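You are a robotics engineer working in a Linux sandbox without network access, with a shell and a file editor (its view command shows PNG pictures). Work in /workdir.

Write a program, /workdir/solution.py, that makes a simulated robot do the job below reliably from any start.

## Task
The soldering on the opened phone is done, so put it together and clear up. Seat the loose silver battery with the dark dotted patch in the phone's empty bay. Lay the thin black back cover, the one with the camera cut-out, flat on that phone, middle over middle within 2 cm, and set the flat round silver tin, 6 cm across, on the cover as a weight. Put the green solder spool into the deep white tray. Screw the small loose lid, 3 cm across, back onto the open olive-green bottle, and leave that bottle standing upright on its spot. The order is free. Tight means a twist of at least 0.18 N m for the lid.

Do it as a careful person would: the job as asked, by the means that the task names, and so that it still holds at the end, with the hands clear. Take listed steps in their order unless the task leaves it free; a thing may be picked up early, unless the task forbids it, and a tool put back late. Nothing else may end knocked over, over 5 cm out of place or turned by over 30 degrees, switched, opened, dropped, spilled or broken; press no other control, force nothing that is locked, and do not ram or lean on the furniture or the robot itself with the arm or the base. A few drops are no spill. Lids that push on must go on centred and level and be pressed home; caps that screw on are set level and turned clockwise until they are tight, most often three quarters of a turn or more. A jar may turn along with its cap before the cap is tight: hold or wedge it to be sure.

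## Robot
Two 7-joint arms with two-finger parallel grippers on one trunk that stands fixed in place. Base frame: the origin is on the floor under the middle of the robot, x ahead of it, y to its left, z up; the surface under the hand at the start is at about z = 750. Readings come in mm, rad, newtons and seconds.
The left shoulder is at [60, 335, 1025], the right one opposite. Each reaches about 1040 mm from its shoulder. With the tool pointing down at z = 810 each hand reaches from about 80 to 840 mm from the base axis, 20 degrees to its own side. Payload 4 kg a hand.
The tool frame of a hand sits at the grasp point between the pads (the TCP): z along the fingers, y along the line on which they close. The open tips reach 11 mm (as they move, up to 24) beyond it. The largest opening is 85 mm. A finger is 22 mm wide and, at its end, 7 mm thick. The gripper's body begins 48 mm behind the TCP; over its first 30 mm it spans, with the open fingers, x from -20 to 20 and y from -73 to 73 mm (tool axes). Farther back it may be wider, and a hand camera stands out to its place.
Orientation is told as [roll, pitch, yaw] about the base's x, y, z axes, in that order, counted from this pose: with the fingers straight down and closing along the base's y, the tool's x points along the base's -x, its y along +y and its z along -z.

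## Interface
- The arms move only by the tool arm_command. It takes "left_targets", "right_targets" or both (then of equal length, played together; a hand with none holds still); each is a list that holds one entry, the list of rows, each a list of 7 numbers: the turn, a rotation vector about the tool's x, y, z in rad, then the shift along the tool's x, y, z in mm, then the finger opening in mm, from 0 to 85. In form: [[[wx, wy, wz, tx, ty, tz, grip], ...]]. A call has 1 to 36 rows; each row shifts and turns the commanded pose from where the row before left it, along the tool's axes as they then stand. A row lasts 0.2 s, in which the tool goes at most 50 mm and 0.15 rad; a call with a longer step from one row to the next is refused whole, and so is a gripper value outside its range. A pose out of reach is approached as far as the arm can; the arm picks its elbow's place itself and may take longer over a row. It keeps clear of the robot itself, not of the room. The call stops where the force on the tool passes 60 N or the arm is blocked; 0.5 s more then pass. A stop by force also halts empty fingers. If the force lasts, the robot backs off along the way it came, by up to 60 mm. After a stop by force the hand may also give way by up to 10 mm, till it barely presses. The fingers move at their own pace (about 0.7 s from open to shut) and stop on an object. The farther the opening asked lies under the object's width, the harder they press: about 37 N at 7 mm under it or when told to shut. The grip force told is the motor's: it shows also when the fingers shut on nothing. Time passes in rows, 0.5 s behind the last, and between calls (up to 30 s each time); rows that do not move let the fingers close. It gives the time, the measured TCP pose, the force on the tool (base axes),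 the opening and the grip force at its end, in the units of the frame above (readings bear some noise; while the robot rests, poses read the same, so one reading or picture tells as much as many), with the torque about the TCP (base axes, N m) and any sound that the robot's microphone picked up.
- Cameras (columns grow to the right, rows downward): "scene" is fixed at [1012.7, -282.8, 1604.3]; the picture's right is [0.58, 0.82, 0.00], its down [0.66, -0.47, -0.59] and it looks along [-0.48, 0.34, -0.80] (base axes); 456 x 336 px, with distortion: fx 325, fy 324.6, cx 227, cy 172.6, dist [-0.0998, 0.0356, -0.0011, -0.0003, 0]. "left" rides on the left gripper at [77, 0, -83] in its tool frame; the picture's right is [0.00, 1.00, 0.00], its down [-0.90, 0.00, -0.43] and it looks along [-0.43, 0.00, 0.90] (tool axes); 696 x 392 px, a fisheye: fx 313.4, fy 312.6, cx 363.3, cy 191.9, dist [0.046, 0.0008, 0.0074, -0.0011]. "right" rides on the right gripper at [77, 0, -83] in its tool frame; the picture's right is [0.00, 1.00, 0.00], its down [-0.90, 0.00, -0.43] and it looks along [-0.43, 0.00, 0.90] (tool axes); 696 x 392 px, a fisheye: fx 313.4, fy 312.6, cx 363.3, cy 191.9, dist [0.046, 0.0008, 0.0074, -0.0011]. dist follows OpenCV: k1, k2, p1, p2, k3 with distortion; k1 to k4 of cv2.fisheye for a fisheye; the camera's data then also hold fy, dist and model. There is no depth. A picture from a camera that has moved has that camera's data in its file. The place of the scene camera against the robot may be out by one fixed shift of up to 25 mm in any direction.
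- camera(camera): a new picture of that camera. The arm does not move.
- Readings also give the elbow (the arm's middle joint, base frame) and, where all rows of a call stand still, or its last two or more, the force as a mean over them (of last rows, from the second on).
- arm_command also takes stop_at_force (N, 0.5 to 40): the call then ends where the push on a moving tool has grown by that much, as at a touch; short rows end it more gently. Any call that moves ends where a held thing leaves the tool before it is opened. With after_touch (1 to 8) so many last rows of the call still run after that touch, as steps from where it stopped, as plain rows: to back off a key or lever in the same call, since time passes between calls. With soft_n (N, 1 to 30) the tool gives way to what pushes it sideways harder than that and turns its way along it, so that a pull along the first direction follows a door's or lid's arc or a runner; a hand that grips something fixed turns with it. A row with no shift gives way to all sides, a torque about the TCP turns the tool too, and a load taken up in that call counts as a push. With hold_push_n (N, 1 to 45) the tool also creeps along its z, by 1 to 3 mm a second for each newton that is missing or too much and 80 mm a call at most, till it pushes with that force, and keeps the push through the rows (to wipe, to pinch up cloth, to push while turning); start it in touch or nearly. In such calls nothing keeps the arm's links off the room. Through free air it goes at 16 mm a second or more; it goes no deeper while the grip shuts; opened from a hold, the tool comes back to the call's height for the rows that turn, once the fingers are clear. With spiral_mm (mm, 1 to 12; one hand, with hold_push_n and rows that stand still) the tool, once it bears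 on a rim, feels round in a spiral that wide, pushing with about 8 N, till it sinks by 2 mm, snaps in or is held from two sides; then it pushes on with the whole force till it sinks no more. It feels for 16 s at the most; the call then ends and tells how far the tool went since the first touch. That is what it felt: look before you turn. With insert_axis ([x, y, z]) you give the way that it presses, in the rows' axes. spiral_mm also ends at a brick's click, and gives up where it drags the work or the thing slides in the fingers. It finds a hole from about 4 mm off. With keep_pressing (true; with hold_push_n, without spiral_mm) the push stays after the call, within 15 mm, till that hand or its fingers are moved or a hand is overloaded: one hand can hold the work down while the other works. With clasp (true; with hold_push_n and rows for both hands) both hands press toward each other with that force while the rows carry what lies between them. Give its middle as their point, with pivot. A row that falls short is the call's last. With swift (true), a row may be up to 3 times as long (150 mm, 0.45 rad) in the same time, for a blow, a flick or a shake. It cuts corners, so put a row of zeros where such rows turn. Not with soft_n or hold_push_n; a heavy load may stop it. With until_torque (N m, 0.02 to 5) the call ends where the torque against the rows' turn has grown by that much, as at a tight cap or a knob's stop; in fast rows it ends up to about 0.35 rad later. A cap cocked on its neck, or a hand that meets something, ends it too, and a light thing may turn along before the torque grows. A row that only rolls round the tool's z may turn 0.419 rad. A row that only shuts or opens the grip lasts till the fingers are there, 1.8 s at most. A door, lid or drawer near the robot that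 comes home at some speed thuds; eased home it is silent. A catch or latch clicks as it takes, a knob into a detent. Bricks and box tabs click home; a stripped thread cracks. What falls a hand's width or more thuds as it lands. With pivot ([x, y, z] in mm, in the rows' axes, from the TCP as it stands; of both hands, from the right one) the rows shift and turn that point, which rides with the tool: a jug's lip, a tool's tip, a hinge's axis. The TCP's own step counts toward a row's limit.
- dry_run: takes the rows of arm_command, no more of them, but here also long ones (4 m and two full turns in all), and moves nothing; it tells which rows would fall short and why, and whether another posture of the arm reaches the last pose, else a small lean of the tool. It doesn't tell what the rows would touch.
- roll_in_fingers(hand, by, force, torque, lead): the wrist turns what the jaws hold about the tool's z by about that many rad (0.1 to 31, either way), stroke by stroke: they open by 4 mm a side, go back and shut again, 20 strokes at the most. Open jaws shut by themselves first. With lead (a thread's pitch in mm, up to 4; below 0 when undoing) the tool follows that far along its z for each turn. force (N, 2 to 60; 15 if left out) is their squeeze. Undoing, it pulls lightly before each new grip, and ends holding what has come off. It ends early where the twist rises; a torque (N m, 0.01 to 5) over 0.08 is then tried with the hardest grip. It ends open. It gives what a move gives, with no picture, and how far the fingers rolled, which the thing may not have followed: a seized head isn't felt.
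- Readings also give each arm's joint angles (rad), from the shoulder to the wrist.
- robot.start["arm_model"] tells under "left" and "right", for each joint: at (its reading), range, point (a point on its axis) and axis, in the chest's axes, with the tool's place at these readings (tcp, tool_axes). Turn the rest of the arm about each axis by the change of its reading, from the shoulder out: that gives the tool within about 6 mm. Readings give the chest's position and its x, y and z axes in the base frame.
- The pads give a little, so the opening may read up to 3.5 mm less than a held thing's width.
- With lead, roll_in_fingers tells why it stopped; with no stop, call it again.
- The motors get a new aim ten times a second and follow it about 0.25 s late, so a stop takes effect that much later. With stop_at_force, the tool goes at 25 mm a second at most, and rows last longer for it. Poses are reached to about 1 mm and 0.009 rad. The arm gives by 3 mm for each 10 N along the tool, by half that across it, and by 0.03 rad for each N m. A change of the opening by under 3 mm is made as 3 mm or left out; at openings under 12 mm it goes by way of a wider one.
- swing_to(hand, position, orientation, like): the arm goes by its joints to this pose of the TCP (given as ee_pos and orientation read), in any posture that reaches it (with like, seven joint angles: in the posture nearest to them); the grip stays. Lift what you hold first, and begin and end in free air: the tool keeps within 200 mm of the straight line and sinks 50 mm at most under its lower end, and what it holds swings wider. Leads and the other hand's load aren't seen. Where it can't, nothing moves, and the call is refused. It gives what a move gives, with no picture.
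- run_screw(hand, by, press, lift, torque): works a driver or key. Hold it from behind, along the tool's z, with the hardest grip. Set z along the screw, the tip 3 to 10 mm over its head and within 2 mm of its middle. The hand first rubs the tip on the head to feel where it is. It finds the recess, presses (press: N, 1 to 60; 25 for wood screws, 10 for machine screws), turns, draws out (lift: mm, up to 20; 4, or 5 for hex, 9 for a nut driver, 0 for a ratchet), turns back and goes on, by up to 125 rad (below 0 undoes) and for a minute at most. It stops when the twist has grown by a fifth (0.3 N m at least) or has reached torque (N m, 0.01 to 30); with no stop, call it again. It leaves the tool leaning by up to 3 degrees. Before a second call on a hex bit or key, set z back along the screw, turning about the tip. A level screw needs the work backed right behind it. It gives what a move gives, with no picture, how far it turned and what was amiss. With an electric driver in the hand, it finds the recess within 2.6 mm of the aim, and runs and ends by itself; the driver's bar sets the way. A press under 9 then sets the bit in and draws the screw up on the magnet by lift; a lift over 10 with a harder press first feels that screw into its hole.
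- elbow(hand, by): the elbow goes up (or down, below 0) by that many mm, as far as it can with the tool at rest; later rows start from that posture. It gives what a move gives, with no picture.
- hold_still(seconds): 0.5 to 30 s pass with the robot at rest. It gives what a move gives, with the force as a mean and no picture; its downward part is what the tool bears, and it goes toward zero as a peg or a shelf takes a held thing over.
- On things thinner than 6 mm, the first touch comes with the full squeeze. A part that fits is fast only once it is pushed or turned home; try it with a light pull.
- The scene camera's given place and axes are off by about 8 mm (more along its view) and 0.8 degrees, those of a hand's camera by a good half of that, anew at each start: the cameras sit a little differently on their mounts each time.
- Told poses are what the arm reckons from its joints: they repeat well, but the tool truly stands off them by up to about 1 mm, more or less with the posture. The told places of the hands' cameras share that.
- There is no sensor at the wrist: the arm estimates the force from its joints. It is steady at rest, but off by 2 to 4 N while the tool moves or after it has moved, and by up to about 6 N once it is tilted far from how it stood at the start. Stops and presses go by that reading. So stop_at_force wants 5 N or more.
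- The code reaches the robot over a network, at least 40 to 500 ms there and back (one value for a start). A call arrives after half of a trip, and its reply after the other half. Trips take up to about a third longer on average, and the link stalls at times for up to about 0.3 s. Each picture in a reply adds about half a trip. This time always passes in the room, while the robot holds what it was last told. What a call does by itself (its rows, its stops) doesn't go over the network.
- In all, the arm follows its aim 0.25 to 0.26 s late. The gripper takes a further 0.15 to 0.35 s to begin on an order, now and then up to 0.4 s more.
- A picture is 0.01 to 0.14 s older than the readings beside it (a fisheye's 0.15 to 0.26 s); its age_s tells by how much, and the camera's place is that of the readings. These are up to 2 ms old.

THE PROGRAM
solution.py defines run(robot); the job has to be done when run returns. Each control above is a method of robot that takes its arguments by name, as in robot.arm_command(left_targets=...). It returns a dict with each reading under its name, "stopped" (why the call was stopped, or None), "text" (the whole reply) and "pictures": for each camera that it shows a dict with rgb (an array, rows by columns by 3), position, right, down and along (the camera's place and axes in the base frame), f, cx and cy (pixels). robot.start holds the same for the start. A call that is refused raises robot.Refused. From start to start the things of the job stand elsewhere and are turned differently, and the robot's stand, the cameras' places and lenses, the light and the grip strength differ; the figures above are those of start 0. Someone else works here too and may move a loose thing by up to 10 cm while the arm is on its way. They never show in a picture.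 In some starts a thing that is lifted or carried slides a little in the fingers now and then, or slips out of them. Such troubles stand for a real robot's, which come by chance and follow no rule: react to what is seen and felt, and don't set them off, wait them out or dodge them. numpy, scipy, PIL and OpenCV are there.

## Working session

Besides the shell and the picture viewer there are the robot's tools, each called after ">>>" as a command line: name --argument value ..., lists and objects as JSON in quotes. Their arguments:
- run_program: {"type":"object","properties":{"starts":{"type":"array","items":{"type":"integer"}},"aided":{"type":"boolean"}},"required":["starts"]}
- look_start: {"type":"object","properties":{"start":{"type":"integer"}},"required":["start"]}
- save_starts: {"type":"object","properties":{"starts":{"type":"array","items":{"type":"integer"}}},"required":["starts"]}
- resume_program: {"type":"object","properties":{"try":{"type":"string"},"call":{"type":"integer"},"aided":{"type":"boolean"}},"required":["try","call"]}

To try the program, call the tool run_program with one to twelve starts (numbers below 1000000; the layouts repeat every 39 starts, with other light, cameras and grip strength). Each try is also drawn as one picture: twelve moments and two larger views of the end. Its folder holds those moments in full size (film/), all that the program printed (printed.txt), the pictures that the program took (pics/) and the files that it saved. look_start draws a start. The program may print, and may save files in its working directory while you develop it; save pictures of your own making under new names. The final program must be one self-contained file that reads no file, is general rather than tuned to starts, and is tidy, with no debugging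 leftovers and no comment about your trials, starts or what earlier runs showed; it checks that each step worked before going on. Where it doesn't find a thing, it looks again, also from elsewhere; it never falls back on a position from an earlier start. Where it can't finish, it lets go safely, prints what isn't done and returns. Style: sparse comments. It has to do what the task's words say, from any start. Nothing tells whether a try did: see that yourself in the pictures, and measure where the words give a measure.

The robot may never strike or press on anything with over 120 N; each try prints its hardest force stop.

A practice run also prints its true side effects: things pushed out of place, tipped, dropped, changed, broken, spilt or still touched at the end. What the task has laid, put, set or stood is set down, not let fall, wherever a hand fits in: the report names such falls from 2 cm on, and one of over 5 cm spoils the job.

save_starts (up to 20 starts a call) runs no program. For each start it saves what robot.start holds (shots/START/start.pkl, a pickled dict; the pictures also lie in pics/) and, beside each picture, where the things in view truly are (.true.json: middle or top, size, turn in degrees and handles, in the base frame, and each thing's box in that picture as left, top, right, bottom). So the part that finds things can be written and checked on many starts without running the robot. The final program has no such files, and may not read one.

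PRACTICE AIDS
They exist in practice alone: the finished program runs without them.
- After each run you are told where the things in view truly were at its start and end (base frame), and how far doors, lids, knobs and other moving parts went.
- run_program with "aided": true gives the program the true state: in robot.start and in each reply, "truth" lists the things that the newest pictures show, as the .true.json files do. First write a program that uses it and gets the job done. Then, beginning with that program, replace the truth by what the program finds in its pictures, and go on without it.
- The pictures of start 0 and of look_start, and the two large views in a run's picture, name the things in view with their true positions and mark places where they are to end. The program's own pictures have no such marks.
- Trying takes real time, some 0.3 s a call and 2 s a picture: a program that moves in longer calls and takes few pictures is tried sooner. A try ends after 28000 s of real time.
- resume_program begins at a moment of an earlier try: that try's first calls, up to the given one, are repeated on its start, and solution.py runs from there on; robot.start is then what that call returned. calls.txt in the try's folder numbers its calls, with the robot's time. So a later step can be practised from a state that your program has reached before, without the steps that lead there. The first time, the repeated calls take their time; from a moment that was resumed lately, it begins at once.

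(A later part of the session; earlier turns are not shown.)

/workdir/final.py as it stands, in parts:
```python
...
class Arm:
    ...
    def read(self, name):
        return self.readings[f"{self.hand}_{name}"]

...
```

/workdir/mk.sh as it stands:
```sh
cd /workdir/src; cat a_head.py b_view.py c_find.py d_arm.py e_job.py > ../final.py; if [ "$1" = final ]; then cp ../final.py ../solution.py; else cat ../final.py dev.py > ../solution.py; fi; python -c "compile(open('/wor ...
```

>>> run_program --starts '[200,239,278,317,167,168,169,170,171,172]' --aided false

```text
start 200: the program ran to its end; ended at 556 s after 262 calls; force stops 0; side effects: none; picture: runs/061_start200/film.png
truly, at the start (base frame, mm): phone battery middle [548.0, 194.0, 754.0], turned 0.0 degrees; phone battery bay top [374.0, -55.0, 755.0], turned -90.0 degrees; back cover middle [500.0, 54.0, 765.0], turned -85.0 degrees; opened phone middle [374.0, -36.0, 756.0], turned -90.0 degrees; alcohol pad tin middle [832.0, 115.0, 757.0], turned 83.0 degrees; solder spool middle [439.0, 211.0, 765.0], turned -180.0 degrees; white tray top [728.0, -199.0, 753.0], turned 80.0 degrees; flux bottle middle [664.0, 198.0, 791.0], turned 153.0 degrees; lamp head middle [421.0, -280.0, 1115.0], turned to -0.0 degrees (shut 0.0, open 50.0); gooseneck lamp middle [461.0, -330.0, 947.0], turned -90.0 degrees; fan rotor middle [494.0, -257.0, 782.0], turned to 0.0 degrees (shut 0.0, open 360.0); small cooling fan middle [502.0, -257.0, 770.0], turned -91.0 degrees; cap of the white glue tube middle [552.0, -228.0, 767.0], turned -150.0 degrees; white glue tube middle [553.0, -168.0, 763.0], turned -150.0 degrees; lamp switch middle [484.0, -331.0, 800.0], slid to -0.0 (shut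 0.0, open 6.0); crumpled tissue middle [504.0, -122.0, 763.0]
truly, at the end (base frame, mm): phone battery bay top [374.0, -55.0, 755.0], turned -90.0 degrees; back cover middle [374.0, -36.0, 762.0], turned -90.0 degrees; opened phone middle [374.0, -36.0, 756.0], turned -90.0 degrees; alcohol pad tin middle [374.0, -37.0, 770.0], turned 51.0 degrees; solder spool middle [725.0, -198.0, 767.0], turned -136.0 degrees; white tray top [728.0, -199.0, 753.0], turned 80.0 degrees; flux bottle middle [664.0, 199.0, 791.0], turned 147.0 degrees; lid middle [664.0, 199.0, 831.0], turned 121.0 degrees; mouse pad middle [456.0, 265.0, 751.0], turned -90.0 degrees; job sheet middle [464.0, 340.0, 752.0], its own corners [[405.0, 405.0, 750.0], [384.0, 303.0, 752.0], [522.0, 275.0, 752.0], [543.0, 377.0, 752.0]], 100% lying open; cleaning sponge middle [750.0, 200.0, 761.0]; secondary mouse button middle [405.0, 309.0, 771.0], turned to -0.0 degrees (shut 0.0, open 2.0); toothbrush middle [755.0, 340.0, 758.0], turned -86.0 degrees; primary mouse button middle [406.0, 343.0, 771.0], turned to -0.0 degrees (shut 0.0, open 2.0); board holder middle [565.0, 74.0, 764.0], turned -90.0 degrees; desolder wick reel middle [592.0, 51.0, 766.0], turned -80.0 degrees
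truly, parts that move: lamp head turns from 0 (shut) to 50 (open) degrees: -0 at the start, -0 to -0 on the way, -0 at the end; fan rotor turns from 0 (shut) to 360 (open) degrees: 0 at the start, 0 to 0 on the way, 0 at the end; lamp switch slides from 0 (shut) to 6 (open) mm: -0 at the start, -0 to -0 on the way, -0 at the end; mouse wheel turns from 0 (shut) to 360 (open) degrees: -0 at the start, -0 to -0 on the way, -0 at the end; secondary mouse button turns from 0 (shut) to 2 (open) degrees: -0 at the start, -0 to -0 on the way, -0 at the end; primary mouse button turns from 0 (shut) to 2 (open) degrees: -0 at the start, -0 to -0 on the way, -0 at the end; holder jaw slides from 0 (shut) to 35 (open) mm: -0 at the start, -0 to -0 on the way, -0 at the end; heating plate switch slides from 0 (shut) to 8 (open) mm: -0 at the start, -0 to -0 on the way, -0 at the end
seat_battery: the left arm did not get there (stopped in row 13 (left hand): the held thing left the tool; the commanded pose is now the measured one)
seat_battery: the left arm did not get there (stopped in row 3 (left hand): the held thing left the tool; the commanded pose is now the measured one)
lay_cover: the left arm did not get there (stopped in row 1 (left hand): the held thing left the tool; the commanded pose is now the measured one)
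All done.
t 556.2

start 239: the program ran to its end; ended at 404 s after 226 calls; force stops 0; side effects: none; picture: runs/061_start239/film.png
truly, at the start (base frame, mm): phone battery middle [548.0, 194.0, 754.0], turned 0.0 degrees; phone battery bay top [374.0, -55.0, 755.0], turned -90.0 degrees; back cover middle [500.0, 53.0, 765.0], turned -85.0 degrees; opened phone middle [374.0, -37.0, 756.0], turned -90.0 degrees; alcohol pad tin middle [832.0, 115.0, 757.0], turned 82.0 degrees; solder spool middle [439.0, 211.0, 765.0], turned 180.0 degrees; white tray top [728.0, -199.0, 753.0], turned 80.0 degrees; flux bottle middle [664.0, 198.0, 791.0], turned 153.0 degrees; lamp head middle [421.0, -280.0, 1115.0], turned to -0.0 degrees (shut 0.0, open 50.0); gooseneck lamp middle [461.0, -331.0, 947.0], turned -90.0 degrees; mouse wheel middle [404.0, 326.0, 777.0], turned to -0.0 degrees (shut 0.0, open 360.0); secondary mouse button middle [405.0, 309.0, 771.0], turned to -0.0 degrees (shut 0.0, open 2.0); crumpled tissue middle [504.0, -122.0, 763.0]; white glue tube middle [553.0, -168.0, 763.0], turned -150.0 degrees; cap of the black glue tube middle [586.0, -109.0, 770.0], turned 26.0 degrees; fan rotor middle [493.0, -258.0, 782.0], turned to 0.0 degrees (shut 0.0, open 360.0)
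truly, at the end (base frame, mm): phone battery bay top [374.0, -55.0, 755.0], turned -90.0 degrees; back cover middle [374.0, -37.0, 762.0], turned -90.0 degrees; opened phone middle [374.0, -37.0, 756.0], turned -90.0 degrees; alcohol pad tin middle [375.0, -36.0, 770.0], turned 51.0 degrees; solder spool middle [725.0, -199.0, 767.0], turned -133.0 degrees; white tray top [728.0, -199.0, 753.0], turned 80.0 degrees; flux bottle middle [663.0, 198.0, 791.0], turned 147.0 degrees; lid middle [663.0, 198.0, 831.0], turned 100.0 degrees; mouse pad middle [456.0, 265.0, 751.0], turned -90.0 degrees; job sheet middle [464.0, 340.0, 752.0], its own corners [[405.0, 405.0, 750.0], [385.0, 302.0, 752.0], [522.0, 274.0, 752.0], [543.0, 377.0, 752.0]], 100% lying open; cleaning sponge middle [750.0, 200.0, 761.0]; secondary mouse button middle [405.0, 309.0, 771.0], turned to -0.0 degrees (shut 0.0, open 2.0); toothbrush middle [755.0, 340.0, 758.0], turned -86.0 degrees; primary mouse button middle [406.0, 343.0, 771.0], turned to -0.0 degrees (shut 0.0, open 2.0); board holder middle [565.0, 74.0, 764.0], turned -90.0 degrees; desolder wick reel middle [593.0, 50.0, 766.0], turned -80.0 degrees
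truly, parts that move: lamp head turns from 0 (shut) to 50 (open) degrees: -0 at the start, -0 to -0 on the way, -0 at the end; mouse wheel turns from 0 (shut) to 360 (open) degrees: -0 at the start, -0 to -0 on the way, -0 at the end; secondary mouse button turns from 0 (shut) to 2 (open) degrees: -0 at the start, -0 to -0 on the way, -0 at the end; fan rotor turns from 0 (shut) to 360 (open) degrees: 0 at the start, 0 to 0 on the way, 0 at the end; primary mouse button turns from 0 (shut) to 2 (open) degrees: -0 at the start, -0 to -0 on the way, -0 at the end; holder jaw slides from 0 (shut) to 35 (open) mm: -0 at the start, -0 to -0 on the way, -0 at the end; heating plate switch slides from 0 (shut) to 8 (open) mm: -0 at the start, -0 to -0 on the way, -0 at the end; heat dial turns from 0 (shut) to 180 (open) degrees: 0 at the start, 0 to 0 on the way, 0 at the end
close_bottle: the left arm did not get there (stopped in row 5 (left hand): the held thing left the tool; the commanded pose is now the measured one)
All done.
t 403.6

start 278: the program ran to its end; ended at 433 s after 214 calls; force stops 0; side effects: none; picture: runs/061_start278/film.png
truly, at the start (base frame, mm): phone battery middle [548.0, 194.0, 754.0], turned 0.0 degrees; phone battery bay top [374.0, -55.0, 755.0], turned -90.0 degrees; back cover middle [500.0, 54.0, 765.0], turned -85.0 degrees; opened phone middle [374.0, -36.0, 756.0], turned -90.0 degrees; alcohol pad tin middle [832.0, 115.0, 757.0], turned 83.0 degrees; solder spool middle [439.0, 211.0, 765.0], turned -180.0 degrees; white tray top [728.0, -199.0, 753.0], turned 80.0 degrees; flux bottle middle [664.0, 198.0, 791.0], turned 153.0 degrees; lamp head middle [421.0, -280.0, 1115.0], turned to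 -0.0 degrees (shut 0.0, open 50.0); mouse wheel middle [403.0, 326.0, 777.0], turned to -0.0 degrees (shut 0.0, open 360.0); job sheet middle [464.0, 340.0, 752.0], its own corners [[405.0, 405.0, 750.0], [384.0, 303.0, 752.0], [522.0, 275.0, 752.0], [543.0, 377.0, 752.0]], 100% lying open; primary mouse button middle [406.0, 343.0, 771.0], turned to -0.0 degrees (shut 0.0, open 2.0); secondary mouse button middle [405.0, 309.0, 771.0], turned to -0.0 degrees (shut 0.0, open 2.0); heating plate switch middle [595.0, 470.0, 773.0], slid to -0.0 (shut 0.0, open 8.0); mouse pad middle [455.0, 265.0, 751.0], turned -90.0 degrees; computer mouse middle [375.0, 327.0, 771.0], turned -91.0 degrees
truly, at the end (base frame, mm): phone battery bay top [372.0, -55.0, 755.0], turned -90.0 degrees; back cover middle [372.0, -37.0, 762.0], turned -89.0 degrees; opened phone middle [372.0, -37.0, 756.0], turned -90.0 degrees; alcohol pad tin middle [373.0, -39.0, 770.0], turned 48.0 degrees; solder spool middle [726.0, -199.0, 767.0], turned -151.0 degrees; white tray top [728.0, -199.0, 753.0], turned 80.0 degrees; flux bottle middle [662.0, 199.0, 791.0], turned 146.0 degrees; lid middle [662.0, 199.0, 831.0], turned 119.0 degrees; mouse pad middle [455.0, 266.0, 751.0], turned -90.0 degrees; job sheet middle [464.0, 340.0, 752.0], its own corners [[405.0, 405.0, 750.0], [384.0, 303.0, 752.0], [522.0, 275.0, 752.0], [543.0, 377.0, 752.0]], 100% lying open; cleaning sponge middle [750.0, 200.0, 761.0]; secondary mouse button middle [405.0, 309.0, 771.0], turned to -0.0 degrees (shut 0.0, open 2.0); toothbrush middle [755.0, 340.0, 758.0], turned -86.0 degrees; board holder middle [565.0, 74.0, 764.0], turned -90.0 degrees; computer mouse middle [375.0, 327.0, 771.0], turned -91.0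 degrees; desolder wick reel middle [592.0, 50.0, 766.0], turned -80.0 degrees
truly, parts that move: lamp head turns from 0 (shut) to 50 (open) degrees: -0 at the start, -0 to -0 on the way, -0 at the end; mouse wheel turns from 0 (shut) to 360 (open) degrees: -0 at the start, -0 to -0 on the way, -0 at the end; primary mouse button turns from 0 (shut) to 2 (open) degrees: -0 at the start, -0 to -0 on the way, -0 at the end; secondary mouse button turns from 0 (shut) to 2 (open) degrees: -0 at the start, -0 to -0 on the way, -0 at the end; heating plate switch slides from 0 (shut) to 8 (open) mm: -0 at the start, -0 to -0 on the way, -0 at the end; heat dial turns from 0 (shut) to 180 (open) degrees: 0 at the start, 0 to 0 on the way, 0 at the end; holder jaw slides from 0 (shut) to 35 (open) mm: -0 at the start, -0 to -0 on the way, -0 at the end; tweezers leg turns from 0 (shut) to 4 (open) degrees: -0 at the start, -0 to -0 on the way, -0 at the end
seat_battery: the left arm did not get there (stopped in row 10 (left hand): the held thing left the tool; the commanded pose is now the measured one)
lay_cover: the left arm did not get there (stopped in row 4 (left hand): the held thing left the tool; the commanded pose is now the measured one)
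All done.
t 432.6

start 317: the program ran to its end; ended at 332 s after 178 calls; force stops 0; side effects: none; picture: runs/061_start317/film.png
truly, at the start (base frame, mm): phone battery middle [548.0, 194.0, 754.0], turned 0.0 degrees; phone battery bay top [374.0, -55.0, 755.0], turned -90.0 degrees; back cover middle [500.0, 53.0, 765.0], turned -85.0 degrees; opened phone middle [374.0, -37.0, 756.0], turned -90.0 degrees; alcohol pad tin middle [832.0, 115.0, 757.0], turned 82.0 degrees; solder spool middle [439.0, 211.0, 765.0], turned 180.0 degrees; white tray top [728.0, -199.0, 753.0], turned 80.0 degrees; flux bottle middle [664.0, 198.0, 791.0], turned 153.0 degrees; lamp head middle [421.0, -280.0, 1115.0], turned to -0.0 degrees (shut 0.0, open 50.0); mouse wheel middle [404.0, 326.0, 777.0], turned to -0.0 degrees (shut 0.0, open 360.0); secondary mouse button middle [405.0, 309.0, 771.0], turned to -0.0 degrees (shut 0.0, open 2.0); primary mouse button middle [406.0, 343.0, 771.0], turned to -0.0 degrees (shut 0.0, open 2.0); mouse pad middle [456.0, 265.0, 751.0], turned -90.0 degrees; job sheet middle [464.0, 340.0, 752.0], its own corners [[405.0, 405.0, 750.0], [385.0, 302.0, 752.0], [522.0, 274.0, 752.0], [543.0, 377.0, 752.0]], 100% lying open; computer mouse middle [376.0, 326.0, 771.0], turned -91.0 degrees; connector bracket middle [383.0, 204.0, 753.0], turned -140.0 degrees
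truly, at the end (base frame, mm): phone battery bay top [374.0, -55.0, 755.0], turned -90.0 degrees; back cover middle [374.0, -37.0, 762.0], turned -90.0 degrees; opened phone middle [374.0, -37.0, 756.0], turned -90.0 degrees; alcohol pad tin middle [373.0, -36.0, 770.0], turned 49.0 degrees; solder spool middle [730.0, -197.0, 767.0], turned -141.0 degrees; white tray top [728.0, -199.0, 753.0], turned 80.0 degrees; flux bottle middle [664.0, 198.0, 791.0], turned 147.0 degrees; lid middle [664.0, 198.0, 831.0], turned 120.0 degrees; mouse pad middle [456.0, 265.0, 751.0], turned -90.0 degrees; job sheet middle [464.0, 340.0, 752.0], its own corners [[405.0, 405.0, 750.0], [385.0, 302.0, 752.0], [522.0, 274.0, 752.0], [543.0, 377.0, 752.0]], 100% lying open; cleaning sponge middle [750.0, 200.0, 761.0]; toothbrush middle [755.0, 340.0, 758.0], turned -86.0 degrees; primary mouse button middle [406.0, 343.0, 771.0], turned to -0.0 degrees (shut 0.0, open 2.0); board holder middle [565.0, 74.0, 764.0], turned -90.0 degrees; desolder wick reel middle [593.0, 50.0, 766.0], turned -80.0 degrees; computer mouse middle [376.0, 326.0, 771.0], turned -91.0 degrees
truly, parts that move: lamp head turns from 0 (shut) to 50 (open) degrees: -0 at the start, -0 to -0 on the way, -0 at the end; mouse wheel turns from 0 (shut) to 360 (open) degrees: -0 at the start, -0 to -0 on the way, -0 at the end; secondary mouse button turns from 0 (shut) to 2 (open) degrees: -0 at the start, -0 to -0 on the way, -0 at the end; primary mouse button turns from 0 (shut) to 2 (open) degrees: -0 at the start, -0 to -0 on the way, -0 at the end; holder jaw slides from 0 (shut) to 35 (open) mm: -0 at the start, -0 to -0 on the way, -0 at the end; heating plate switch slides from 0 (shut) to 8 (open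) mm: -0 at the start, -0 to -0 on the way, -0 at the end; heat dial turns from 0 (shut) to 180 (open) degrees: 0 at the start, 0 to 0 on the way, 0 at the end; tweezers leg turns from 0 (shut) to 4 (open) degrees: -0 at the start, -0 to -0 on the way, -0 at the end
All done.
t 332.4

start 167: the program ran to its end; ended at 463 s after 252 calls; force stops 0; side effects: none; picture: runs/061_start167/film.png
truly, at the start (base frame, mm): phone battery middle [608.0, 219.0, 754.0], turned -16.0 degrees; phone battery bay top [424.0, -55.0, 755.0], turned -90.0 degrees; back cover middle [550.0, 53.0, 765.0], turned -85.0 degrees; opened phone middle [424.0, -37.0, 756.0], turned -90.0 degrees; alcohol pad tin middle [702.0, 272.0, 757.0], turned -91.0 degrees; solder spool middle [448.0, 244.0, 765.0], turned -86.0 degrees; white tray top [769.0, -133.0, 753.0], turned 73.0 degrees; flux bottle middle [917.0, 42.0, 791.0], turned 37.0 degrees; lamp head middle [471.0, -280.0, 1115.0], turned to -0.0 degrees (shut 0.0, open 50.0); secondary mouse button middle [455.0, 309.0, 771.0], turned to -0.0 degrees (shut 0.0, open 2.0); gooseneck lamp middle [511.0, -331.0, 947.0], turned -90.0 degrees; primary mouse button middle [456.0, 343.0, 771.0], turned to -0.0 degrees (shut 0.0, open 2.0); computer mouse middle [426.0, 326.0, 771.0], turned -91.0 degrees; mouse pad middle [506.0, 265.0, 751.0], turned -90.0 degrees; precision screwdriver middle [459.0, -183.0, 762.0], turned 15.0 degrees; job sheet middle [514.0, 340.0, 752.0], its own corners [[455.0, 405.0, 750.0], [435.0, 302.0, 752.0], [572.0, 274.0, 752.0], [593.0, 377.0, 752.0]], 100% lying open
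truly, at the end (base frame, mm): phone battery bay top [424.0, -55.0, 755.0], turned -90.0 degrees; back cover middle [421.0, -34.0, 762.0], turned -90.0 degrees; opened phone middle [424.0, -37.0, 756.0], turned -90.0 degrees; alcohol pad tin middle [423.0, -37.0, 770.0], turned -125.0 degrees; solder spool middle [768.0, -133.0, 767.0], turned -56.0 degrees; white tray top [769.0, -133.0, 753.0], turned 73.0 degrees; flux bottle middle [919.0, 42.0, 791.0], turned 37.0 degrees; lid middle [919.0, 42.0, 831.0], turned 112.0 degrees; lid middle [1000.0, 100.0, 860.0], turned -90.0 degrees; alcohol bottle middle [1000.0, 100.0, 806.0], turned -90.0 degrees; small plastic cup middle [1000.0, 0.0, 770.0], turned -90.0 degrees; cleaning sponge middle [800.0, 200.0, 761.0]; needle cap middle [1011.0, 247.0, 798.0], turned -90.0 degrees; big plastic cup middle [1000.0, -100.0, 785.0], turned -90.0 degrees; needle bottle middle [1000.0, 230.0, 774.0], turned -90.0 degrees; desolder wick reel middle [643.0, 50.0, 766.0], turned -80.0 degrees
truly, parts that move: lamp head turns from 0 (shut) to 50 (open) degrees: -0 at the start, -0 to -0 on the way, -0 at the end; secondary mouse button turns from 0 (shut) to 2 (open) degrees: -0 at the start, -0 to -0 on the way, -0 at the end; primary mouse button turns from 0 (shut) to 2 (open) degrees: -0 at the start, -0 to -0 on the way, -0 at the end; mouse wheel turns from 0 (shut) to 360 (open) degrees: -0 at the start, -0 to -0 on the way, -0 at the end; holder jaw slides from 0 (shut) to 35 (open) mm: -0 at the start, -0 to -0 on the way, -0 at the end; heating plate switch slides from 0 (shut) to 8 (open) mm: -0 at the start, -0 to -0 on the way, -0 at the end; heat dial turns from 0 (shut) to 180 (open) degrees: 0 at the start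, 0 to 0 on the way, 0 at the end; tweezers leg turns from 0 (shut) to 4 (open) degrees: -0 at the start, -0 to -0 on the way, -0 at the end
weigh_cover: the left arm did not get there (stopped in row 1 (left hand): the held thing left the tool; the commanded pose is now the measured one)
weigh_cover: the left arm did not get there (stopped in row 4 (left hand): the held thing left the tool; the commanded pose is now the measured one)
All done.
t 463.4

start 168: the program ran to its end; ended at 437 s after 240 calls; force stops 0; side effects: none; picture: runs/061_start168/film.png
truly, at the start (base frame, mm): phone battery middle [600.0, 230.0, 754.0], turned -90.0 degrees; phone battery bay top [424.0, -55.0, 755.0], turned -90.0 degrees; back cover middle [550.0, 53.0, 765.0], turned -85.0 degrees; opened phone middle [424.0, -37.0, 756.0], turned -90.0 degrees; alcohol pad tin middle [874.0, 85.0, 757.0], turned -158.0 degrees; solder spool middle [505.0, 198.0, 765.0], turned 24.0 degrees; white tray top [787.0, -112.0, 753.0], turned 73.0 degrees; flux bottle middle [713.0, 142.0, 791.0], turned -116.0 degrees; lamp head middle [471.0, -280.0, 1115.0], turned to -0.0 degrees (shut 0.0, open 50.0); mouse wheel middle [454.0, 326.0, 777.0], turned to -0.0 degrees (shut 0.0, open 360.0); secondary mouse button middle [455.0, 309.0, 771.0], turned to -0.0 degrees (shut 0.0, open 2.0); primary mouse button middle [456.0, 343.0, 771.0], turned to -0.0 degrees (shut 0.0, open 2.0); computer mouse middle [426.0, 326.0, 771.0], turned -91.0 degrees; job sheet middle [514.0, 340.0, 752.0], its own corners [[455.0, 405.0, 750.0], [435.0, 302.0, 752.0], [572.0, 274.0, 752.0], [593.0, 377.0, 752.0]], 100% lying open; mouse pad middle [506.0, 265.0, 751.0], turned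 -90.0 degrees; gooseneck lamp middle [511.0, -331.0, 947.0], turned -90.0 degrees
truly, at the end (base frame, mm): phone battery bay top [425.0, -55.0, 755.0], turned -90.0 degrees; back cover middle [425.0, -37.0, 762.0], turned -90.0 degrees; opened phone middle [425.0, -37.0, 756.0], turned -90.0 degrees; alcohol pad tin middle [423.0, -36.0, 770.0], turned 170.0 degrees; solder spool middle [789.0, -112.0, 767.0], turned 59.0 degrees; white tray top [787.0, -112.0, 753.0], turned 73.0 degrees; flux bottle middle [714.0, 142.0, 791.0], turned -116.0 degrees; lid middle [714.0, 142.0, 831.0], turned 116.0 degrees; board holder middle [615.0, 74.0, 764.0], turned -90.0 degrees; desolder wick reel middle [643.0, 50.0, 766.0], turned -80.0 degrees; holder jaw middle [615.0, 33.0, 767.0], slid to -0.0 (shut 0.0, open 35.0); cleaning sponge middle [800.0, 200.0, 761.0]; sim card middle [618.0, -4.0, 753.0], turned -98.0 degrees; phone case middle [512.0, 56.0, 758.0], turned -85.0 degrees; rosin pot middle [629.0, -32.0, 758.0], turned -90.0 degrees; sim card holder middle [498.0, 65.0, 755.0], turned -85.0 degrees
truly, parts that move: lamp head turns from 0 (shut) to 50 (open) degrees: -0 at the start, -0 to -0 on the way, -0 at the end; mouse wheel turns from 0 (shut) to 360 (open) degrees: -0 at the start, -0 to -0 on the way, -0 at the end; secondary mouse button turns from 0 (shut) to 2 (open) degrees: -0 at the start, -0 to -0 on the way, -0 at the end; primary mouse button turns from 0 (shut) to 2 (open) degrees: -0 at the start, -0 to -0 on the way, -0 at the end; heating plate switch slides from 0 (shut) to 8 (open) mm: -0 at the start, -0 to -0 on the way, -0 at the end; holder jaw slides from 0 (shut) to 35 (open) mm: -0 at the start, -0 to -0 on the way,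 -0 at the end; heat dial turns from 0 (shut) to 180 (open) degrees: 0 at the start, 0 to 0 on the way, 0 at the end; tweezers leg turns from 0 (shut) to 4 (open) degrees: -0 at the start, -0 to -0 on the way, -0 at the end
seat_battery: the left arm did not get there (stopped in row 9 (left hand): the held thing left the tool; the commanded pose is now the measured one)
All done.
t 436.9

start 169: the program ran to its end; ended at 484 s after 260 calls; force stops 0; side effects: none; picture: runs/061_start169/film.png
truly, at the start (base frame, mm): phone battery middle [550.0, 230.0, 754.0], turned -90.0 degrees; phone battery bay top [374.0, -55.0, 755.0], turned -90.0 degrees; back cover middle [500.0, 53.0, 765.0], turned -85.0 degrees; opened phone middle [374.0, -37.0, 756.0], turned -90.0 degrees; alcohol pad tin middle [775.0, 119.0, 757.0], turned 70.0 degrees; solder spool middle [335.0, 196.0, 765.0], turned 2.0 degrees; white tray top [679.0, -183.0, 753.0], turned -90.0 degrees; flux bottle middle [815.0, -63.0, 791.0], turned 73.0 degrees; lamp head middle [421.0, -280.0, 1115.0], turned to -0.0 degrees (shut 0.0, open 50.0); gooseneck lamp middle [461.0, -331.0, 947.0], turned -90.0 degrees; secondary mouse button middle [405.0, 309.0, 771.0], turned to -0.0 degrees (shut 0.0, open 2.0); lid middle [360.0, 100.0, 758.0], turned -90.0 degrees; fan rotor middle [493.0, -258.0, 782.0], turned to 0.0 degrees (shut 0.0, open 360.0); crumpled tissue middle [504.0, -122.0, 763.0]; precision screwdriver middle [409.0, -183.0, 762.0], turned 15.0 degrees; mouse pad middle [456.0, 265.0, 751.0], turned -90.0 degrees
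truly, at the end (base frame, mm): back cover middle [372.0, -37.0, 762.0], turned -90.0 degrees; opened phone middle [372.0, -37.0, 756.0], turned -89.0 degrees; alcohol pad tin middle [373.0, -39.0, 770.0], turned 47.0 degrees; solder spool middle [674.0, -185.0, 767.0], turned -81.0 degrees; white tray top [679.0, -183.0, 753.0], turned -90.0 degrees; flux bottle middle [816.0, -66.0, 791.0], turned 69.0 degrees; lid middle [816.0, -66.0, 831.0], turned 110.0 degrees; eject pin middle [850.0, -181.0, 753.0], turned -90.0 degrees; lid middle [950.0, 100.0, 860.0], turned -90.0 degrees; white tray middle [679.0, -183.0, 766.0], turned -90.0 degrees; big plastic cup middle [950.0, -100.0, 785.0], turned -90.0 degrees; small plastic cup middle [950.0, 0.0, 770.0], turned -90.0 degrees; rosin pot middle [579.0, -32.0, 758.0], turned -90.0 degrees; desolder wick reel middle [593.0, 50.0, 766.0], turned -80.0 degrees; alcohol bottle middle [950.0, 100.0, 806.0], turned -90.0 degrees; black glue tube middle [587.0, -169.0, 765.0], turned 26.0 degrees
truly, parts that move: lamp head turns from 0 (shut) to 50 (open) degrees: -0 at the start, -0 to -0 on the way, -0 at the end; secondary mouse button turns from 0 (shut) to 2 (open) degrees: -0 at the start, -0 to -0 on the way, -0 at the end; fan rotor turns from 0 (shut) to 360 (open) degrees: 0 at the start, 0 to 0 on the way, 0 at the end; primary mouse button turns from 0 (shut) to 2 (open) degrees: -0 at the start, -0 to -0 on the way, -0 at the end; mouse wheel turns from 0 (shut) to 360 (open) degrees: -0 at the start, -0 to -0 on the way, -0 at the end; holder jaw slides from 0 (shut) to 35 (open) mm: -0 at the start, -0 to -0 on the way, -0 at the end; heating plate switch slides from 0 (shut) to 8 (open) mm: -0 at the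 start, -0 to -0 on the way, -0 at the end; heat dial turns from 0 (shut) to 180 (open) degrees: 0 at the start, 0 to 0 on the way, 0 at the end
close_bottle: the bottle has been moved
All done.
t 484.3

start 170: the program ran to its end; ended at 419 s after 236 calls; force stops 0; side effects: none; picture: runs/061_start170/film.png
truly, at the start (base frame, mm): phone battery middle [600.0, 230.0, 754.0], turned -90.0 degrees; phone battery bay top [424.0, -55.0, 755.0], turned -90.0 degrees; back cover middle [550.0, 53.0, 765.0], turned -85.0 degrees; opened phone middle [424.0, -37.0, 756.0], turned -90.0 degrees; alcohol pad tin middle [934.0, 207.0, 757.0], turned 83.0 degrees; solder spool middle [522.0, 218.0, 765.0], turned 7.0 degrees; white tray top [729.0, -183.0, 753.0], turned -90.0 degrees; flux bottle middle [939.0, 33.0, 791.0], turned 83.0 degrees; lamp head middle [471.0, -280.0, 1115.0], turned to -0.0 degrees (shut 0.0, open 50.0); gooseneck lamp middle [511.0, -331.0, 947.0], turned -90.0 degrees; mouse wheel middle [454.0, 326.0, 777.0], turned to -0.0 degrees (shut 0.0, open 360.0); secondary mouse button middle [455.0, 309.0, 771.0], turned to -0.0 degrees (shut 0.0, open 2.0); precision screwdriver middle [459.0, -183.0, 762.0], turned 15.0 degrees; tweezers middle [470.0, -178.0, 755.0], turned -130.0 degrees; primary mouse button middle [456.0, 343.0, 771.0], turned to -0.0 degrees (shut 0.0, open 2.0); tweezers leg middle [478.0, -175.0, 755.0], turned to -0.0 degrees (shut 0.0, open 4.0)
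truly, at the end (base frame, mm): phone battery bay top [424.0, -55.0, 755.0], turned -90.0 degrees; back cover middle [424.0, -37.0, 762.0], turned -90.0 degrees; opened phone middle [424.0, -37.0, 756.0], turned -90.0 degrees; alcohol pad tin middle [426.0, -39.0, 770.0], turned 49.0 degrees; solder spool middle [727.0, -181.0, 767.0], turned -7.0 degrees; white tray top [729.0, -183.0, 753.0], turned -90.0 degrees; flux bottle middle [941.0, 33.0, 791.0], turned 77.0 degrees; lid middle [941.0, 33.0, 831.0], turned 105.0 degrees; lid middle [1000.0, 100.0, 860.0], turned -90.0 degrees; alcohol bottle middle [1000.0, 100.0, 806.0], turned -90.0 degrees; small plastic cup middle [1000.0, 0.0, 770.0], turned -90.0 degrees; big plastic cup middle [1000.0, -100.0, 785.0], turned -90.0 degrees; cleaning sponge middle [800.0, 200.0, 761.0]; needle cap middle [1011.0, 247.0, 798.0], turned -90.0 degrees; needle bottle middle [1000.0, 230.0, 774.0], turned -90.0 degrees; eject pin middle [900.0, -181.0, 753.0], turned -90.0 degrees
truly, parts that move: lamp head turns from 0 (shut) to 50 (open) degrees: -0 at the start, -0 to -0 on the way, -0 at the end; mouse wheel turns from 0 (shut) to 360 (open) degrees: -0 at the start, -0 to -0 on the way, -0 at the end; secondary mouse button turns from 0 (shut) to 2 (open) degrees: -0 at the start, -0 to -0 on the way, -0 at the end; primary mouse button turns from 0 (shut) to 2 (open) degrees: -0 at the start, -0 to -0 on the way, -0 at the end; tweezers leg turns from 0 (shut) to 4 (open) degrees: -0 at the start, -0 to -0 on the way, -0 at the end; holder jaw slides from 0 (shut) to 35 (open) mm: -0 at the start, -0 to -0 on the way, -0 at the end; heating plate switch slides from 0 (shut) to 8 (open) mm: -0 at the start, -0 to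 -0 on the way, -0 at the end; heat dial turns from 0 (shut) to 180 (open) degrees: 0 at the start, 0 to 0 on the way, 0 at the end
weigh_cover: the fingers did not get round the tin
All done.
t 418.7

start 171: the program ran to its end; ended at 436 s after 198 calls; force stops 0; side effects: none; picture: runs/061_start171/film.png
truly, at the start (base frame, mm): phone battery middle [600.0, 230.0, 754.0], turned -90.0 degrees; phone battery bay top [424.0, -55.0, 755.0], turned -90.0 degrees; back cover middle [550.0, 53.0, 765.0], turned -85.0 degrees; opened phone middle [424.0, -37.0, 756.0], turned -90.0 degrees; alcohol pad tin middle [718.0, 256.0, 757.0], turned 72.0 degrees; solder spool middle [504.0, 195.0, 765.0], turned 88.0 degrees; white tray top [814.0, -115.0, 753.0], turned 102.0 degrees; flux bottle middle [712.0, 151.0, 791.0], turned 160.0 degrees; lamp head middle [471.0, -280.0, 1115.0], turned to -0.0 degrees (shut 0.0, open 50.0); mouse wheel middle [454.0, 326.0, 777.0], turned to -0.0 degrees (shut 0.0, open 360.0); primary mouse button middle [456.0, 343.0, 771.0], turned to -0.0 degrees (shut 0.0, open 2.0); secondary mouse button middle [455.0, 309.0, 771.0], turned to -0.0 degrees (shut 0.0, open 2.0); computer mouse middle [426.0, 326.0, 771.0], turned -91.0 degrees; job sheet middle [514.0, 340.0, 752.0], its own corners [[455.0, 405.0, 750.0], [435.0, 302.0, 752.0], [572.0, 274.0, 752.0], [593.0, 377.0, 752.0]], 100% lying open; mouse pad middle [506.0, 265.0, 751.0], turned -90.0 degrees; heating plate switch middle [645.0, 470.0, 773.0], slid to -0.0 (shut 0.0, open 8.0)
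truly, at the end (base frame, mm): back cover middle [423.0, -38.0, 762.0], turned -89.0 degrees; opened phone middle [423.0, -38.0, 756.0], turned -90.0 degrees; solder spool middle [812.0, -115.0, 767.0], turned 155.0 degrees; white tray top [814.0, -115.0, 753.0], turned 102.0 degrees; flux bottle middle [712.0, 152.0, 791.0], turned 162.0 degrees; lid middle [712.0, 152.0, 831.0], turned 118.0 degrees; mouse pad middle [506.0, 265.0, 751.0], turned -90.0 degrees; cleaning sponge middle [800.0, 200.0, 761.0]; board holder middle [615.0, 74.0, 764.0], turned -90.0 degrees; job sheet middle [514.0, 340.0, 752.0], its own corners [[455.0, 405.0, 750.0], [435.0, 302.0, 752.0], [572.0, 274.0, 752.0], [593.0, 377.0, 752.0]], 100% lying open; desolder wick reel middle [643.0, 50.0, 766.0], turned -80.0 degrees; secondary mouse button middle [455.0, 309.0, 771.0], turned to -0.0 degrees (shut 0.0, open 2.0); toothbrush middle [805.0, 340.0, 758.0], turned -86.0 degrees; primary mouse button middle [456.0, 343.0, 771.0], turned to -0.0 degrees (shut 0.0, open 2.0); phone case middle [512.0, 56.0, 758.0], turned -85.0 degrees; computer mouse middle [426.0, 326.0, 771.0], turned -91.0 degrees
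truly, parts that move: lamp head turns from 0 (shut) to 50 (open) degrees: -0 at the start, -0 to -0 on the way, -0 at the end; mouse wheel turns from 0 (shut) to 360 (open) degrees: -0 at the start, -0 to -0 on the way, -0 at the end; primary mouse button turns from 0 (shut) to 2 (open) degrees: -0 at the start, -0 to -0 on the way, -0 at the end; secondary mouse button turns from 0 (shut) to 2 (open) degrees: -0 at the start, -0 to -0 on the way, -0 at the end; heating plate switch slides from 0 (shut) to 8 (open) mm: -0 at the start, -0 to -0 on the way, -0 at the end; holder jaw slides from 0 (shut) to 35 (open) mm: -0 at the start, -0 to -0 on the way, -0 at the end; heat dial turns from 0 (shut) to 180 (open) degrees: 0 at the start, 0 to 0 on the way, 0 at the end; tweezers leg turns from 0 (shut) to 4 (open) degrees: -0 at the start, -0 to -0 on the way, -0 at the end
weigh_cover: the fingers did not get round the tin
All done.
t 435.9

start 172: the program ran to its end; ended at 540 s after 225 calls; force stops 0; side effects: none; picture: runs/061_start172/film.png
truly, at the start (base frame, mm): phone battery middle [613.0, 217.0, 754.0], turned -116.0 degrees; phone battery bay top [424.0, -55.0, 755.0], turned -90.0 degrees; back cover middle [550.0, 54.0, 765.0], turned -85.0 degrees; opened phone middle [424.0, -36.0, 756.0], turned -90.0 degrees; alcohol pad tin middle [788.0, -17.0, 757.0], turned -129.0 degrees; solder spool middle [510.0, 191.0, 765.0], turned 145.0 degrees; white tray top [729.0, -183.0, 753.0], turned -90.0 degrees; flux bottle middle [923.0, -51.0, 791.0], turned -166.0 degrees; lamp head middle [471.0, -280.0, 1115.0], turned to -0.0 degrees (shut 0.0, open 50.0); gooseneck lamp middle [511.0, -330.0, 947.0], turned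 -90.0 degrees; crumpled tissue middle [554.0, -122.0, 763.0]; fan rotor middle [544.0, -257.0, 782.0], turned to 0.0 degrees (shut 0.0, open 360.0); precision screwdriver middle [459.0, -183.0, 762.0], turned 15.0 degrees; tweezers leg middle [478.0, -175.0, 755.0], turned to -0.0 degrees (shut 0.0, open 4.0); white glue tube middle [603.0, -168.0, 763.0], turned -150.0 degrees; tweezers middle [470.0, -177.0, 755.0], turned -130.0 degrees
truly, at the end (base frame, mm): phone battery bay top [425.0, -56.0, 755.0], turned -90.0 degrees; back cover middle [425.0, -37.0, 762.0], turned -90.0 degrees; opened phone middle [425.0, -37.0, 756.0], turned -90.0 degrees; alcohol pad tin middle [425.0, -40.0, 770.0], turned -126.0 degrees; solder spool middle [728.0, -191.0, 767.0], turned -161.0 degrees; white tray top [729.0, -183.0, 753.0], turned -90.0 degrees; flux bottle middle [923.0, -53.0, 791.0], turned -166.0 degrees; lid middle [923.0, -53.0, 831.0], turned 12.0 degrees; lid middle [1000.0, 100.0, 860.0], turned -90.0 degrees; small plastic cup middle [1000.0, 0.0, 770.0], turned -90.0 degrees; big plastic cup middle [1000.0, -100.0, 785.0], turned -90.0 degrees; eject pin middle [900.0, -181.0, 753.0], turned -90.0 degrees; alcohol bottle middle [1000.0, 100.0, 806.0], turned -90.0 degrees; white tray middle [729.0, -183.0, 766.0], turned -90.0 degrees; desolder wick reel middle [643.0, 51.0, 766.0], turned -80.0 degrees; cleaning sponge middle [800.0, 200.0, 761.0]
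truly, parts that move: lamp head turns from 0 (shut) to 50 (open) degrees: -0 at the start, -0 to -0 on the way, -0 at the end; fan rotor turns from 0 (shut) to 360 (open) degrees: 0 at the start, 0 to 0 on the way, 0 at the end; tweezers leg turns from 0 (shut) to 4 (open) degrees: -0 at the start, -0 to -0 on the way, -0 at the end; mouse wheel turns from 0 (shut) to 360 (open) degrees: -0 at the start, -0 to -0 on the way, -0 at the end; secondary mouse button turns from 0 (shut) to 2 (open) degrees: -0 at the start, -0 to -0 on the way, -0 at the end; primary mouse button turns from 0 (shut) to 2 (open) degrees: -0 at the start, -0 to -0 on the way, -0 at the end; holder jaw slides from 0 (shut) to 35 (open) mm: -0 at the start, -0 to -0 on the way, -0 at the end; heating plate switch slides from 0 (shut) to 8 (open) mm: -0 at the start, -0 to -0 on the way, -0 at the end
All done.
t 539.6
```

```bash
cd /workdir && sh mk.sh final && wc -l solution.py && cmp solution.py final.py && echo same && python -c "import ast;ast.parse(open('solution.py').read());print('ok')" && grep -n "open(\|pickle\|truth\|np.load\|imread" solution.py | head
```

```text
1417 ../final.py
1417 solution.py
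same
ok
```

```bash
cd /workdir && ls runs | tail -15; for r in runs/061_start170 runs/061_start171 runs/061_start172; do echo == $r; cat $r/printed.txt | tail -30; done
```

```text
056_start161
057_start161
058_start161
059_start161
060_start161
061_start167
061_start168
061_start169
061_start170
061_start171
061_start172
061_start200
061_start239
061_start278
061_start317
== runs/061_start170
weigh_cover: the fingers did not get round the tin
All done.
t 418.7
== runs/061_start171
weigh_cover: the fingers did not get round the tin
All done.
t 435.9
== runs/061_start172
All done.
t 539.6
```

```bash
cd /workdir && cat tr.sh; sh tr.sh 061_start170 weigh_cover | head -70
```

```text
# usage: tr.sh RUN from-step [to-step]
awk -v a="===== $2" -v b="===== $3" 'index($0,a)==1{f=1} length(b)>6&&index($0,b)==1{f=0} f{print}' runs/$1/trace.txt | grep -v "go<fly\|draw_back\|pic \[\|LOC [a-z]* [26]\|LOC phone\|go<pick\|go<touch\|go<probe\|set_grip<let_go\|set_grip<pick" | awk '/SET/{c++; if(c%3!=1) next} {print}' | sed 's/ q  stopped in row [0-9]* (left hand): the force on the tool.*/ T/; s/ q  *$//; s/the left arm did not get there//; s/(left hand)//' | cut -c1-130
===== weigh_cover
     LOC tin 1 0.91 [934.  205.1] 0.0 z764.0   
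97 t166 l touch<pick<weigh_cover [934.6, 203.2, 767.3] F [-2.2, 0.5, 1.7] g 78.5 T
99 t168 l set_grip<grip<pick [934.1, 205.9, 774.0] F [-2.2, -0.3, 1.5] g 45.7
102 t172 l set_grip<grip<pick [934.1, 206.0, 773.8] F [0.1, 0.9, 2.2] g 45.7
     SET tin 2 0.92 [881.  182.2] 0.0 z764.4   
!!!!! let_go the fingers did not get round the tin
     LOC tin 1 0.96 [880.7 183.1] 0.0 z764.4   
118 t197 l touch<pick<weigh_cover [881.3, 183.6, 767.1] F [-1.8, -1.0, 1.5] g 78.5 T
120 t199 l set_grip<grip<pick [880.1, 183.0, 772.8] F [-1.9, -0.5, 0.1] g 59.8
121 t200 l go<carry<weigh_cover [879.8, 183.3, 823.9] F [-0.9, -0.5, -1.6] g 59.8
122 t205 l go<carry<weigh_cover [393.5, -6.0, 826.7] F [-1.1, 1.1, 0.6] g 59.8
     LOC cover 1 0.96 [423.  -35.6] -89.5 z762.7   
124 t206 l go<carry<weigh_cover [394.1, -7.2, 825.9] F [-1.5, 1.1, 0.6] g 59.8
125 t207 l go<carry<weigh_cover [425.2, -38.0, 826.2] F [-1.8, 0.3, 0.3] g 59.8
126 t208 l go<set_down<weigh_cover [425.4, -38.1, 816.8] F [-1.4, -0.6, 1.7] g 59.8
127 t212 l touch<set_down<weigh_cover [425.2, -38.1, 785.1] F [-1.8, 0.3, 1.4] g 59.8 T
128 t213 l set_grip<set_down<weigh_cover [425.2, -38.1, 785.1] F [-1.8, 0.3, 1.6] g 68.8
     LOC tin 1 0.99 [426.1 -38.2] 0.0 z776.7   
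===== close_bottle
     LOC bottle 1 0.99 [939.1  32.8] 0.0 z833.0   
     LOC bottle 1 0.99 [939.1  33. ] 0.0 z833.0   
143 t230 l go<close_in<pick [905.5, 43.6, 828.0] F [-2.6, 0.6, 1.2] g 85.3
     LOC bottle 1 0.99 [939.1  33.2] 0.0 z833.0   
145 t232 l go<close_in<pick [922.0, 38.4, 813.2] F [-1.9, -0.1, -0.3] g 85.3
     LOC bottle 1 0.98 [940.1  32.6] 0.0 z833.0   
147 t234 l go<close_in<pick [939.0, 32.6, 798.5] F [-2.3, 1.2, 0.5] g 85.3
148 t236 l set_grip<grip<pick [938.9, 32.6, 798.1] F [-2.4, 1.2, 0.6] g 50.4
149 t237 l go<carry<move_bottle [938.0, 32.0, 836.0] F [-1.1, -0.1, -2.0] g 50.4
150 t243 l go<carry<move_bottle [701.1, 230.3, 835.8] F [-1.6, 0.1, -1.3] g 50.4
151 t244 l go<set_down<move_bottle [701.5, 229.9, 827.7] F [-1.4, -0.4, -0.3] g 50.4
152 t247 l touch<set_down<move_bottle [702.3, 230.0, 797.8] F [-2.0, 0.5, 2.0] g 50.4 T
153 t248 l set_grip<set_down<move_bottle [702.3, 230.0, 797.8] F [-1.8, 0.4, 1.8] g 59.8
     LOC bottle 1 0.95 [703.6 229.8] 0.0 z832.7   
     LOC lid 1 0.98 [410.  100.7] 0.0 z762.5   
183 t292 l touch<pick<start_lid [409.3, 101.4, 775.2] F [-2.2, -0.8, 3.7] g 48.2 T
185 t295 l set_grip<grip<pick [410.0, 101.0, 779.6] F [-2.9, 0.8, 1.4] g 31.7
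186 t296 l go<carry<carry_round [409.9, 101.2, 826.2] F [-1.2, 1.2, 0.2] g 31.7
187 t298 l go<carry<carry_round [410.2, 184.7, 825.7] F [-1.0, -1.0, 0.7] g 31.7
188 t299 l go<carry<carry_round [410.3, 184.6, 825.8] F [-1.0, -1.0, 0.7] g 31.7
189 t302 l go<carry<carry_round [634.7, 308.1, 824.4] F [-2.5, -0.3, 0.4] g 31.7
190 t305 r swing<steady_bottle<start_lid [625.8, 161.3, 965.6] F [-0.9, -0.4, -2.6] g 30.2 q [0.7, 0.8, -0.0, 1.8, 0.0, -0.7, 0.0]
191 t307 r go<steady_bottle<start_lid [647.3, 180.3, 827.1] F [0.1, 0.6, -0.4] g 85.3
192 t309 l go<steady_bottle<start_lid [668.3, 270.7, 893.7] F [-2.7, 0.0, 1.1] g 31.7
     LOC bottle 1 0.98 [702.3 229.9] 0.0 z832.7   
194 t310 r go<close_in<steady_bottle [665.0, 195.2, 818.9] F [-0.5, 0.6, -1.3] g 85.3
     LOC bottle 1 0.98 [702.5 229.9] 0.0 z832.7   
196 t312 r go<close_in<steady_bottle [680.9, 209.9, 812.2] F [0.5, -1.9, -1.1] g 85.3
     LOC bottle 1 0.98 [702.5 229.9] 0.0 z832.7   
198 t314 r go<close_in<steady_bottle [697.6, 224.7, 805.0] F [-0.9, -0.1, 1.2] g 85.3
199 t315 r set_grip<steady_bottle<start_lid [697.6, 224.6, 805.1] F [-0.7, -0.4, 1.4] g 50.8
     LOC bottle 1 0.98 [702.9 229.4] 0.0 z832.7   
201 t320 l go<steady_bottle<start_lid [703.5, 229.0, 893.8] F [-2.6, 0.6, 1.6] g 31.7
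202 t321 l go<start_lid<close_bottle [702.9, 228.7, 871.1] F [-1.8, -0.2, 1.3] g 31.7
203 t323 l touch<start_lid<close_bottle [703.1, 228.9, 855.3] F [-0.7, -0.3, 2.4] g 31.7 T
204 t325 l start_lid<close_bottle [703.2, 228.9, 855.2] F [-3.2, 0.2, 10.6] g 31.7
205 t332 l close_bottle [703.2, 229.5, 848.9] F [-2.7, -0.5, 0.6] g 47.5 q [0.1, 1.0, -0.0, 0.9, 0.0, 1.3, -0.1]  1.606 2
206 t335 l go<close_bottle [703.1, 229.5, 851.8] F [-1.1, 0.3, 0.6] g 47.5
207 t344 l close_bottle [702.8, 229.6, 851.3] F [-1.3, -0.2, 1.6] g 47.2 q [0.1, 1.0, -0.0, 0.9, 0.0, 1.3, -0.1]  1.606 2
208 t347 l go<close_bottle [703.0, 229.7, 850.7] F [-1.9, 0.3, 1.3] g 47.2
209 t363 l close_bottle [702.8, 229.4, 850.5] F [-1.2, 0.2, 1.9] g 47.5 q [0.2, 1.0, 0.2, 0.9, -0.2, 1.3, -1.0] the twist at the w
210 t364 l go<close_bottle [703.0, 229.6, 851.0] F [-2.5, -0.8, 1.6] g 47.5
211 t378 l close_bottle [702.9, 229.8, 851.7] F [-2.4, 1.2, 1.0] g 47.2 q [0.3, 1.0, 0.3, 0.9, -0.3, 1.3, -1.5] the twist at the w
212 t379 l set_grip<release_bottle<close_bottle [702.9, 229.8, 851.7] F [-2.4, 1.1, 1.0] g 51.1
213 t380 l go<release_bottle<close_bottle [702.9, 229.7, 905.1] F [-2.5, 0.3, 0.5] g 51.1
214 t382 l go<release_bottle<close_bottle [632.7, 308.1, 904.5] F [-0.6, -0.3, 1.8] g 51.1
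215 t383 r set_grip<release_bottle<close_bottle [697.6, 224.6, 805.1] F [-1.1, 0.7, -0.3] g 85.3
216 t385 r go<release_bottle<close_bottle [643.0, 177.6, 957.9] F [0.3, 0.0, -0.9] g 85.3
217 t389 r swing<park_right<release_bottle [730.1, -189.7, 1240.0] F [1.4, -0.5, 0.9] g 85.3 q [0.2, 0.2, -0.1, 1.5, -0.0, 0.3, 0.
===== return_bottle
```

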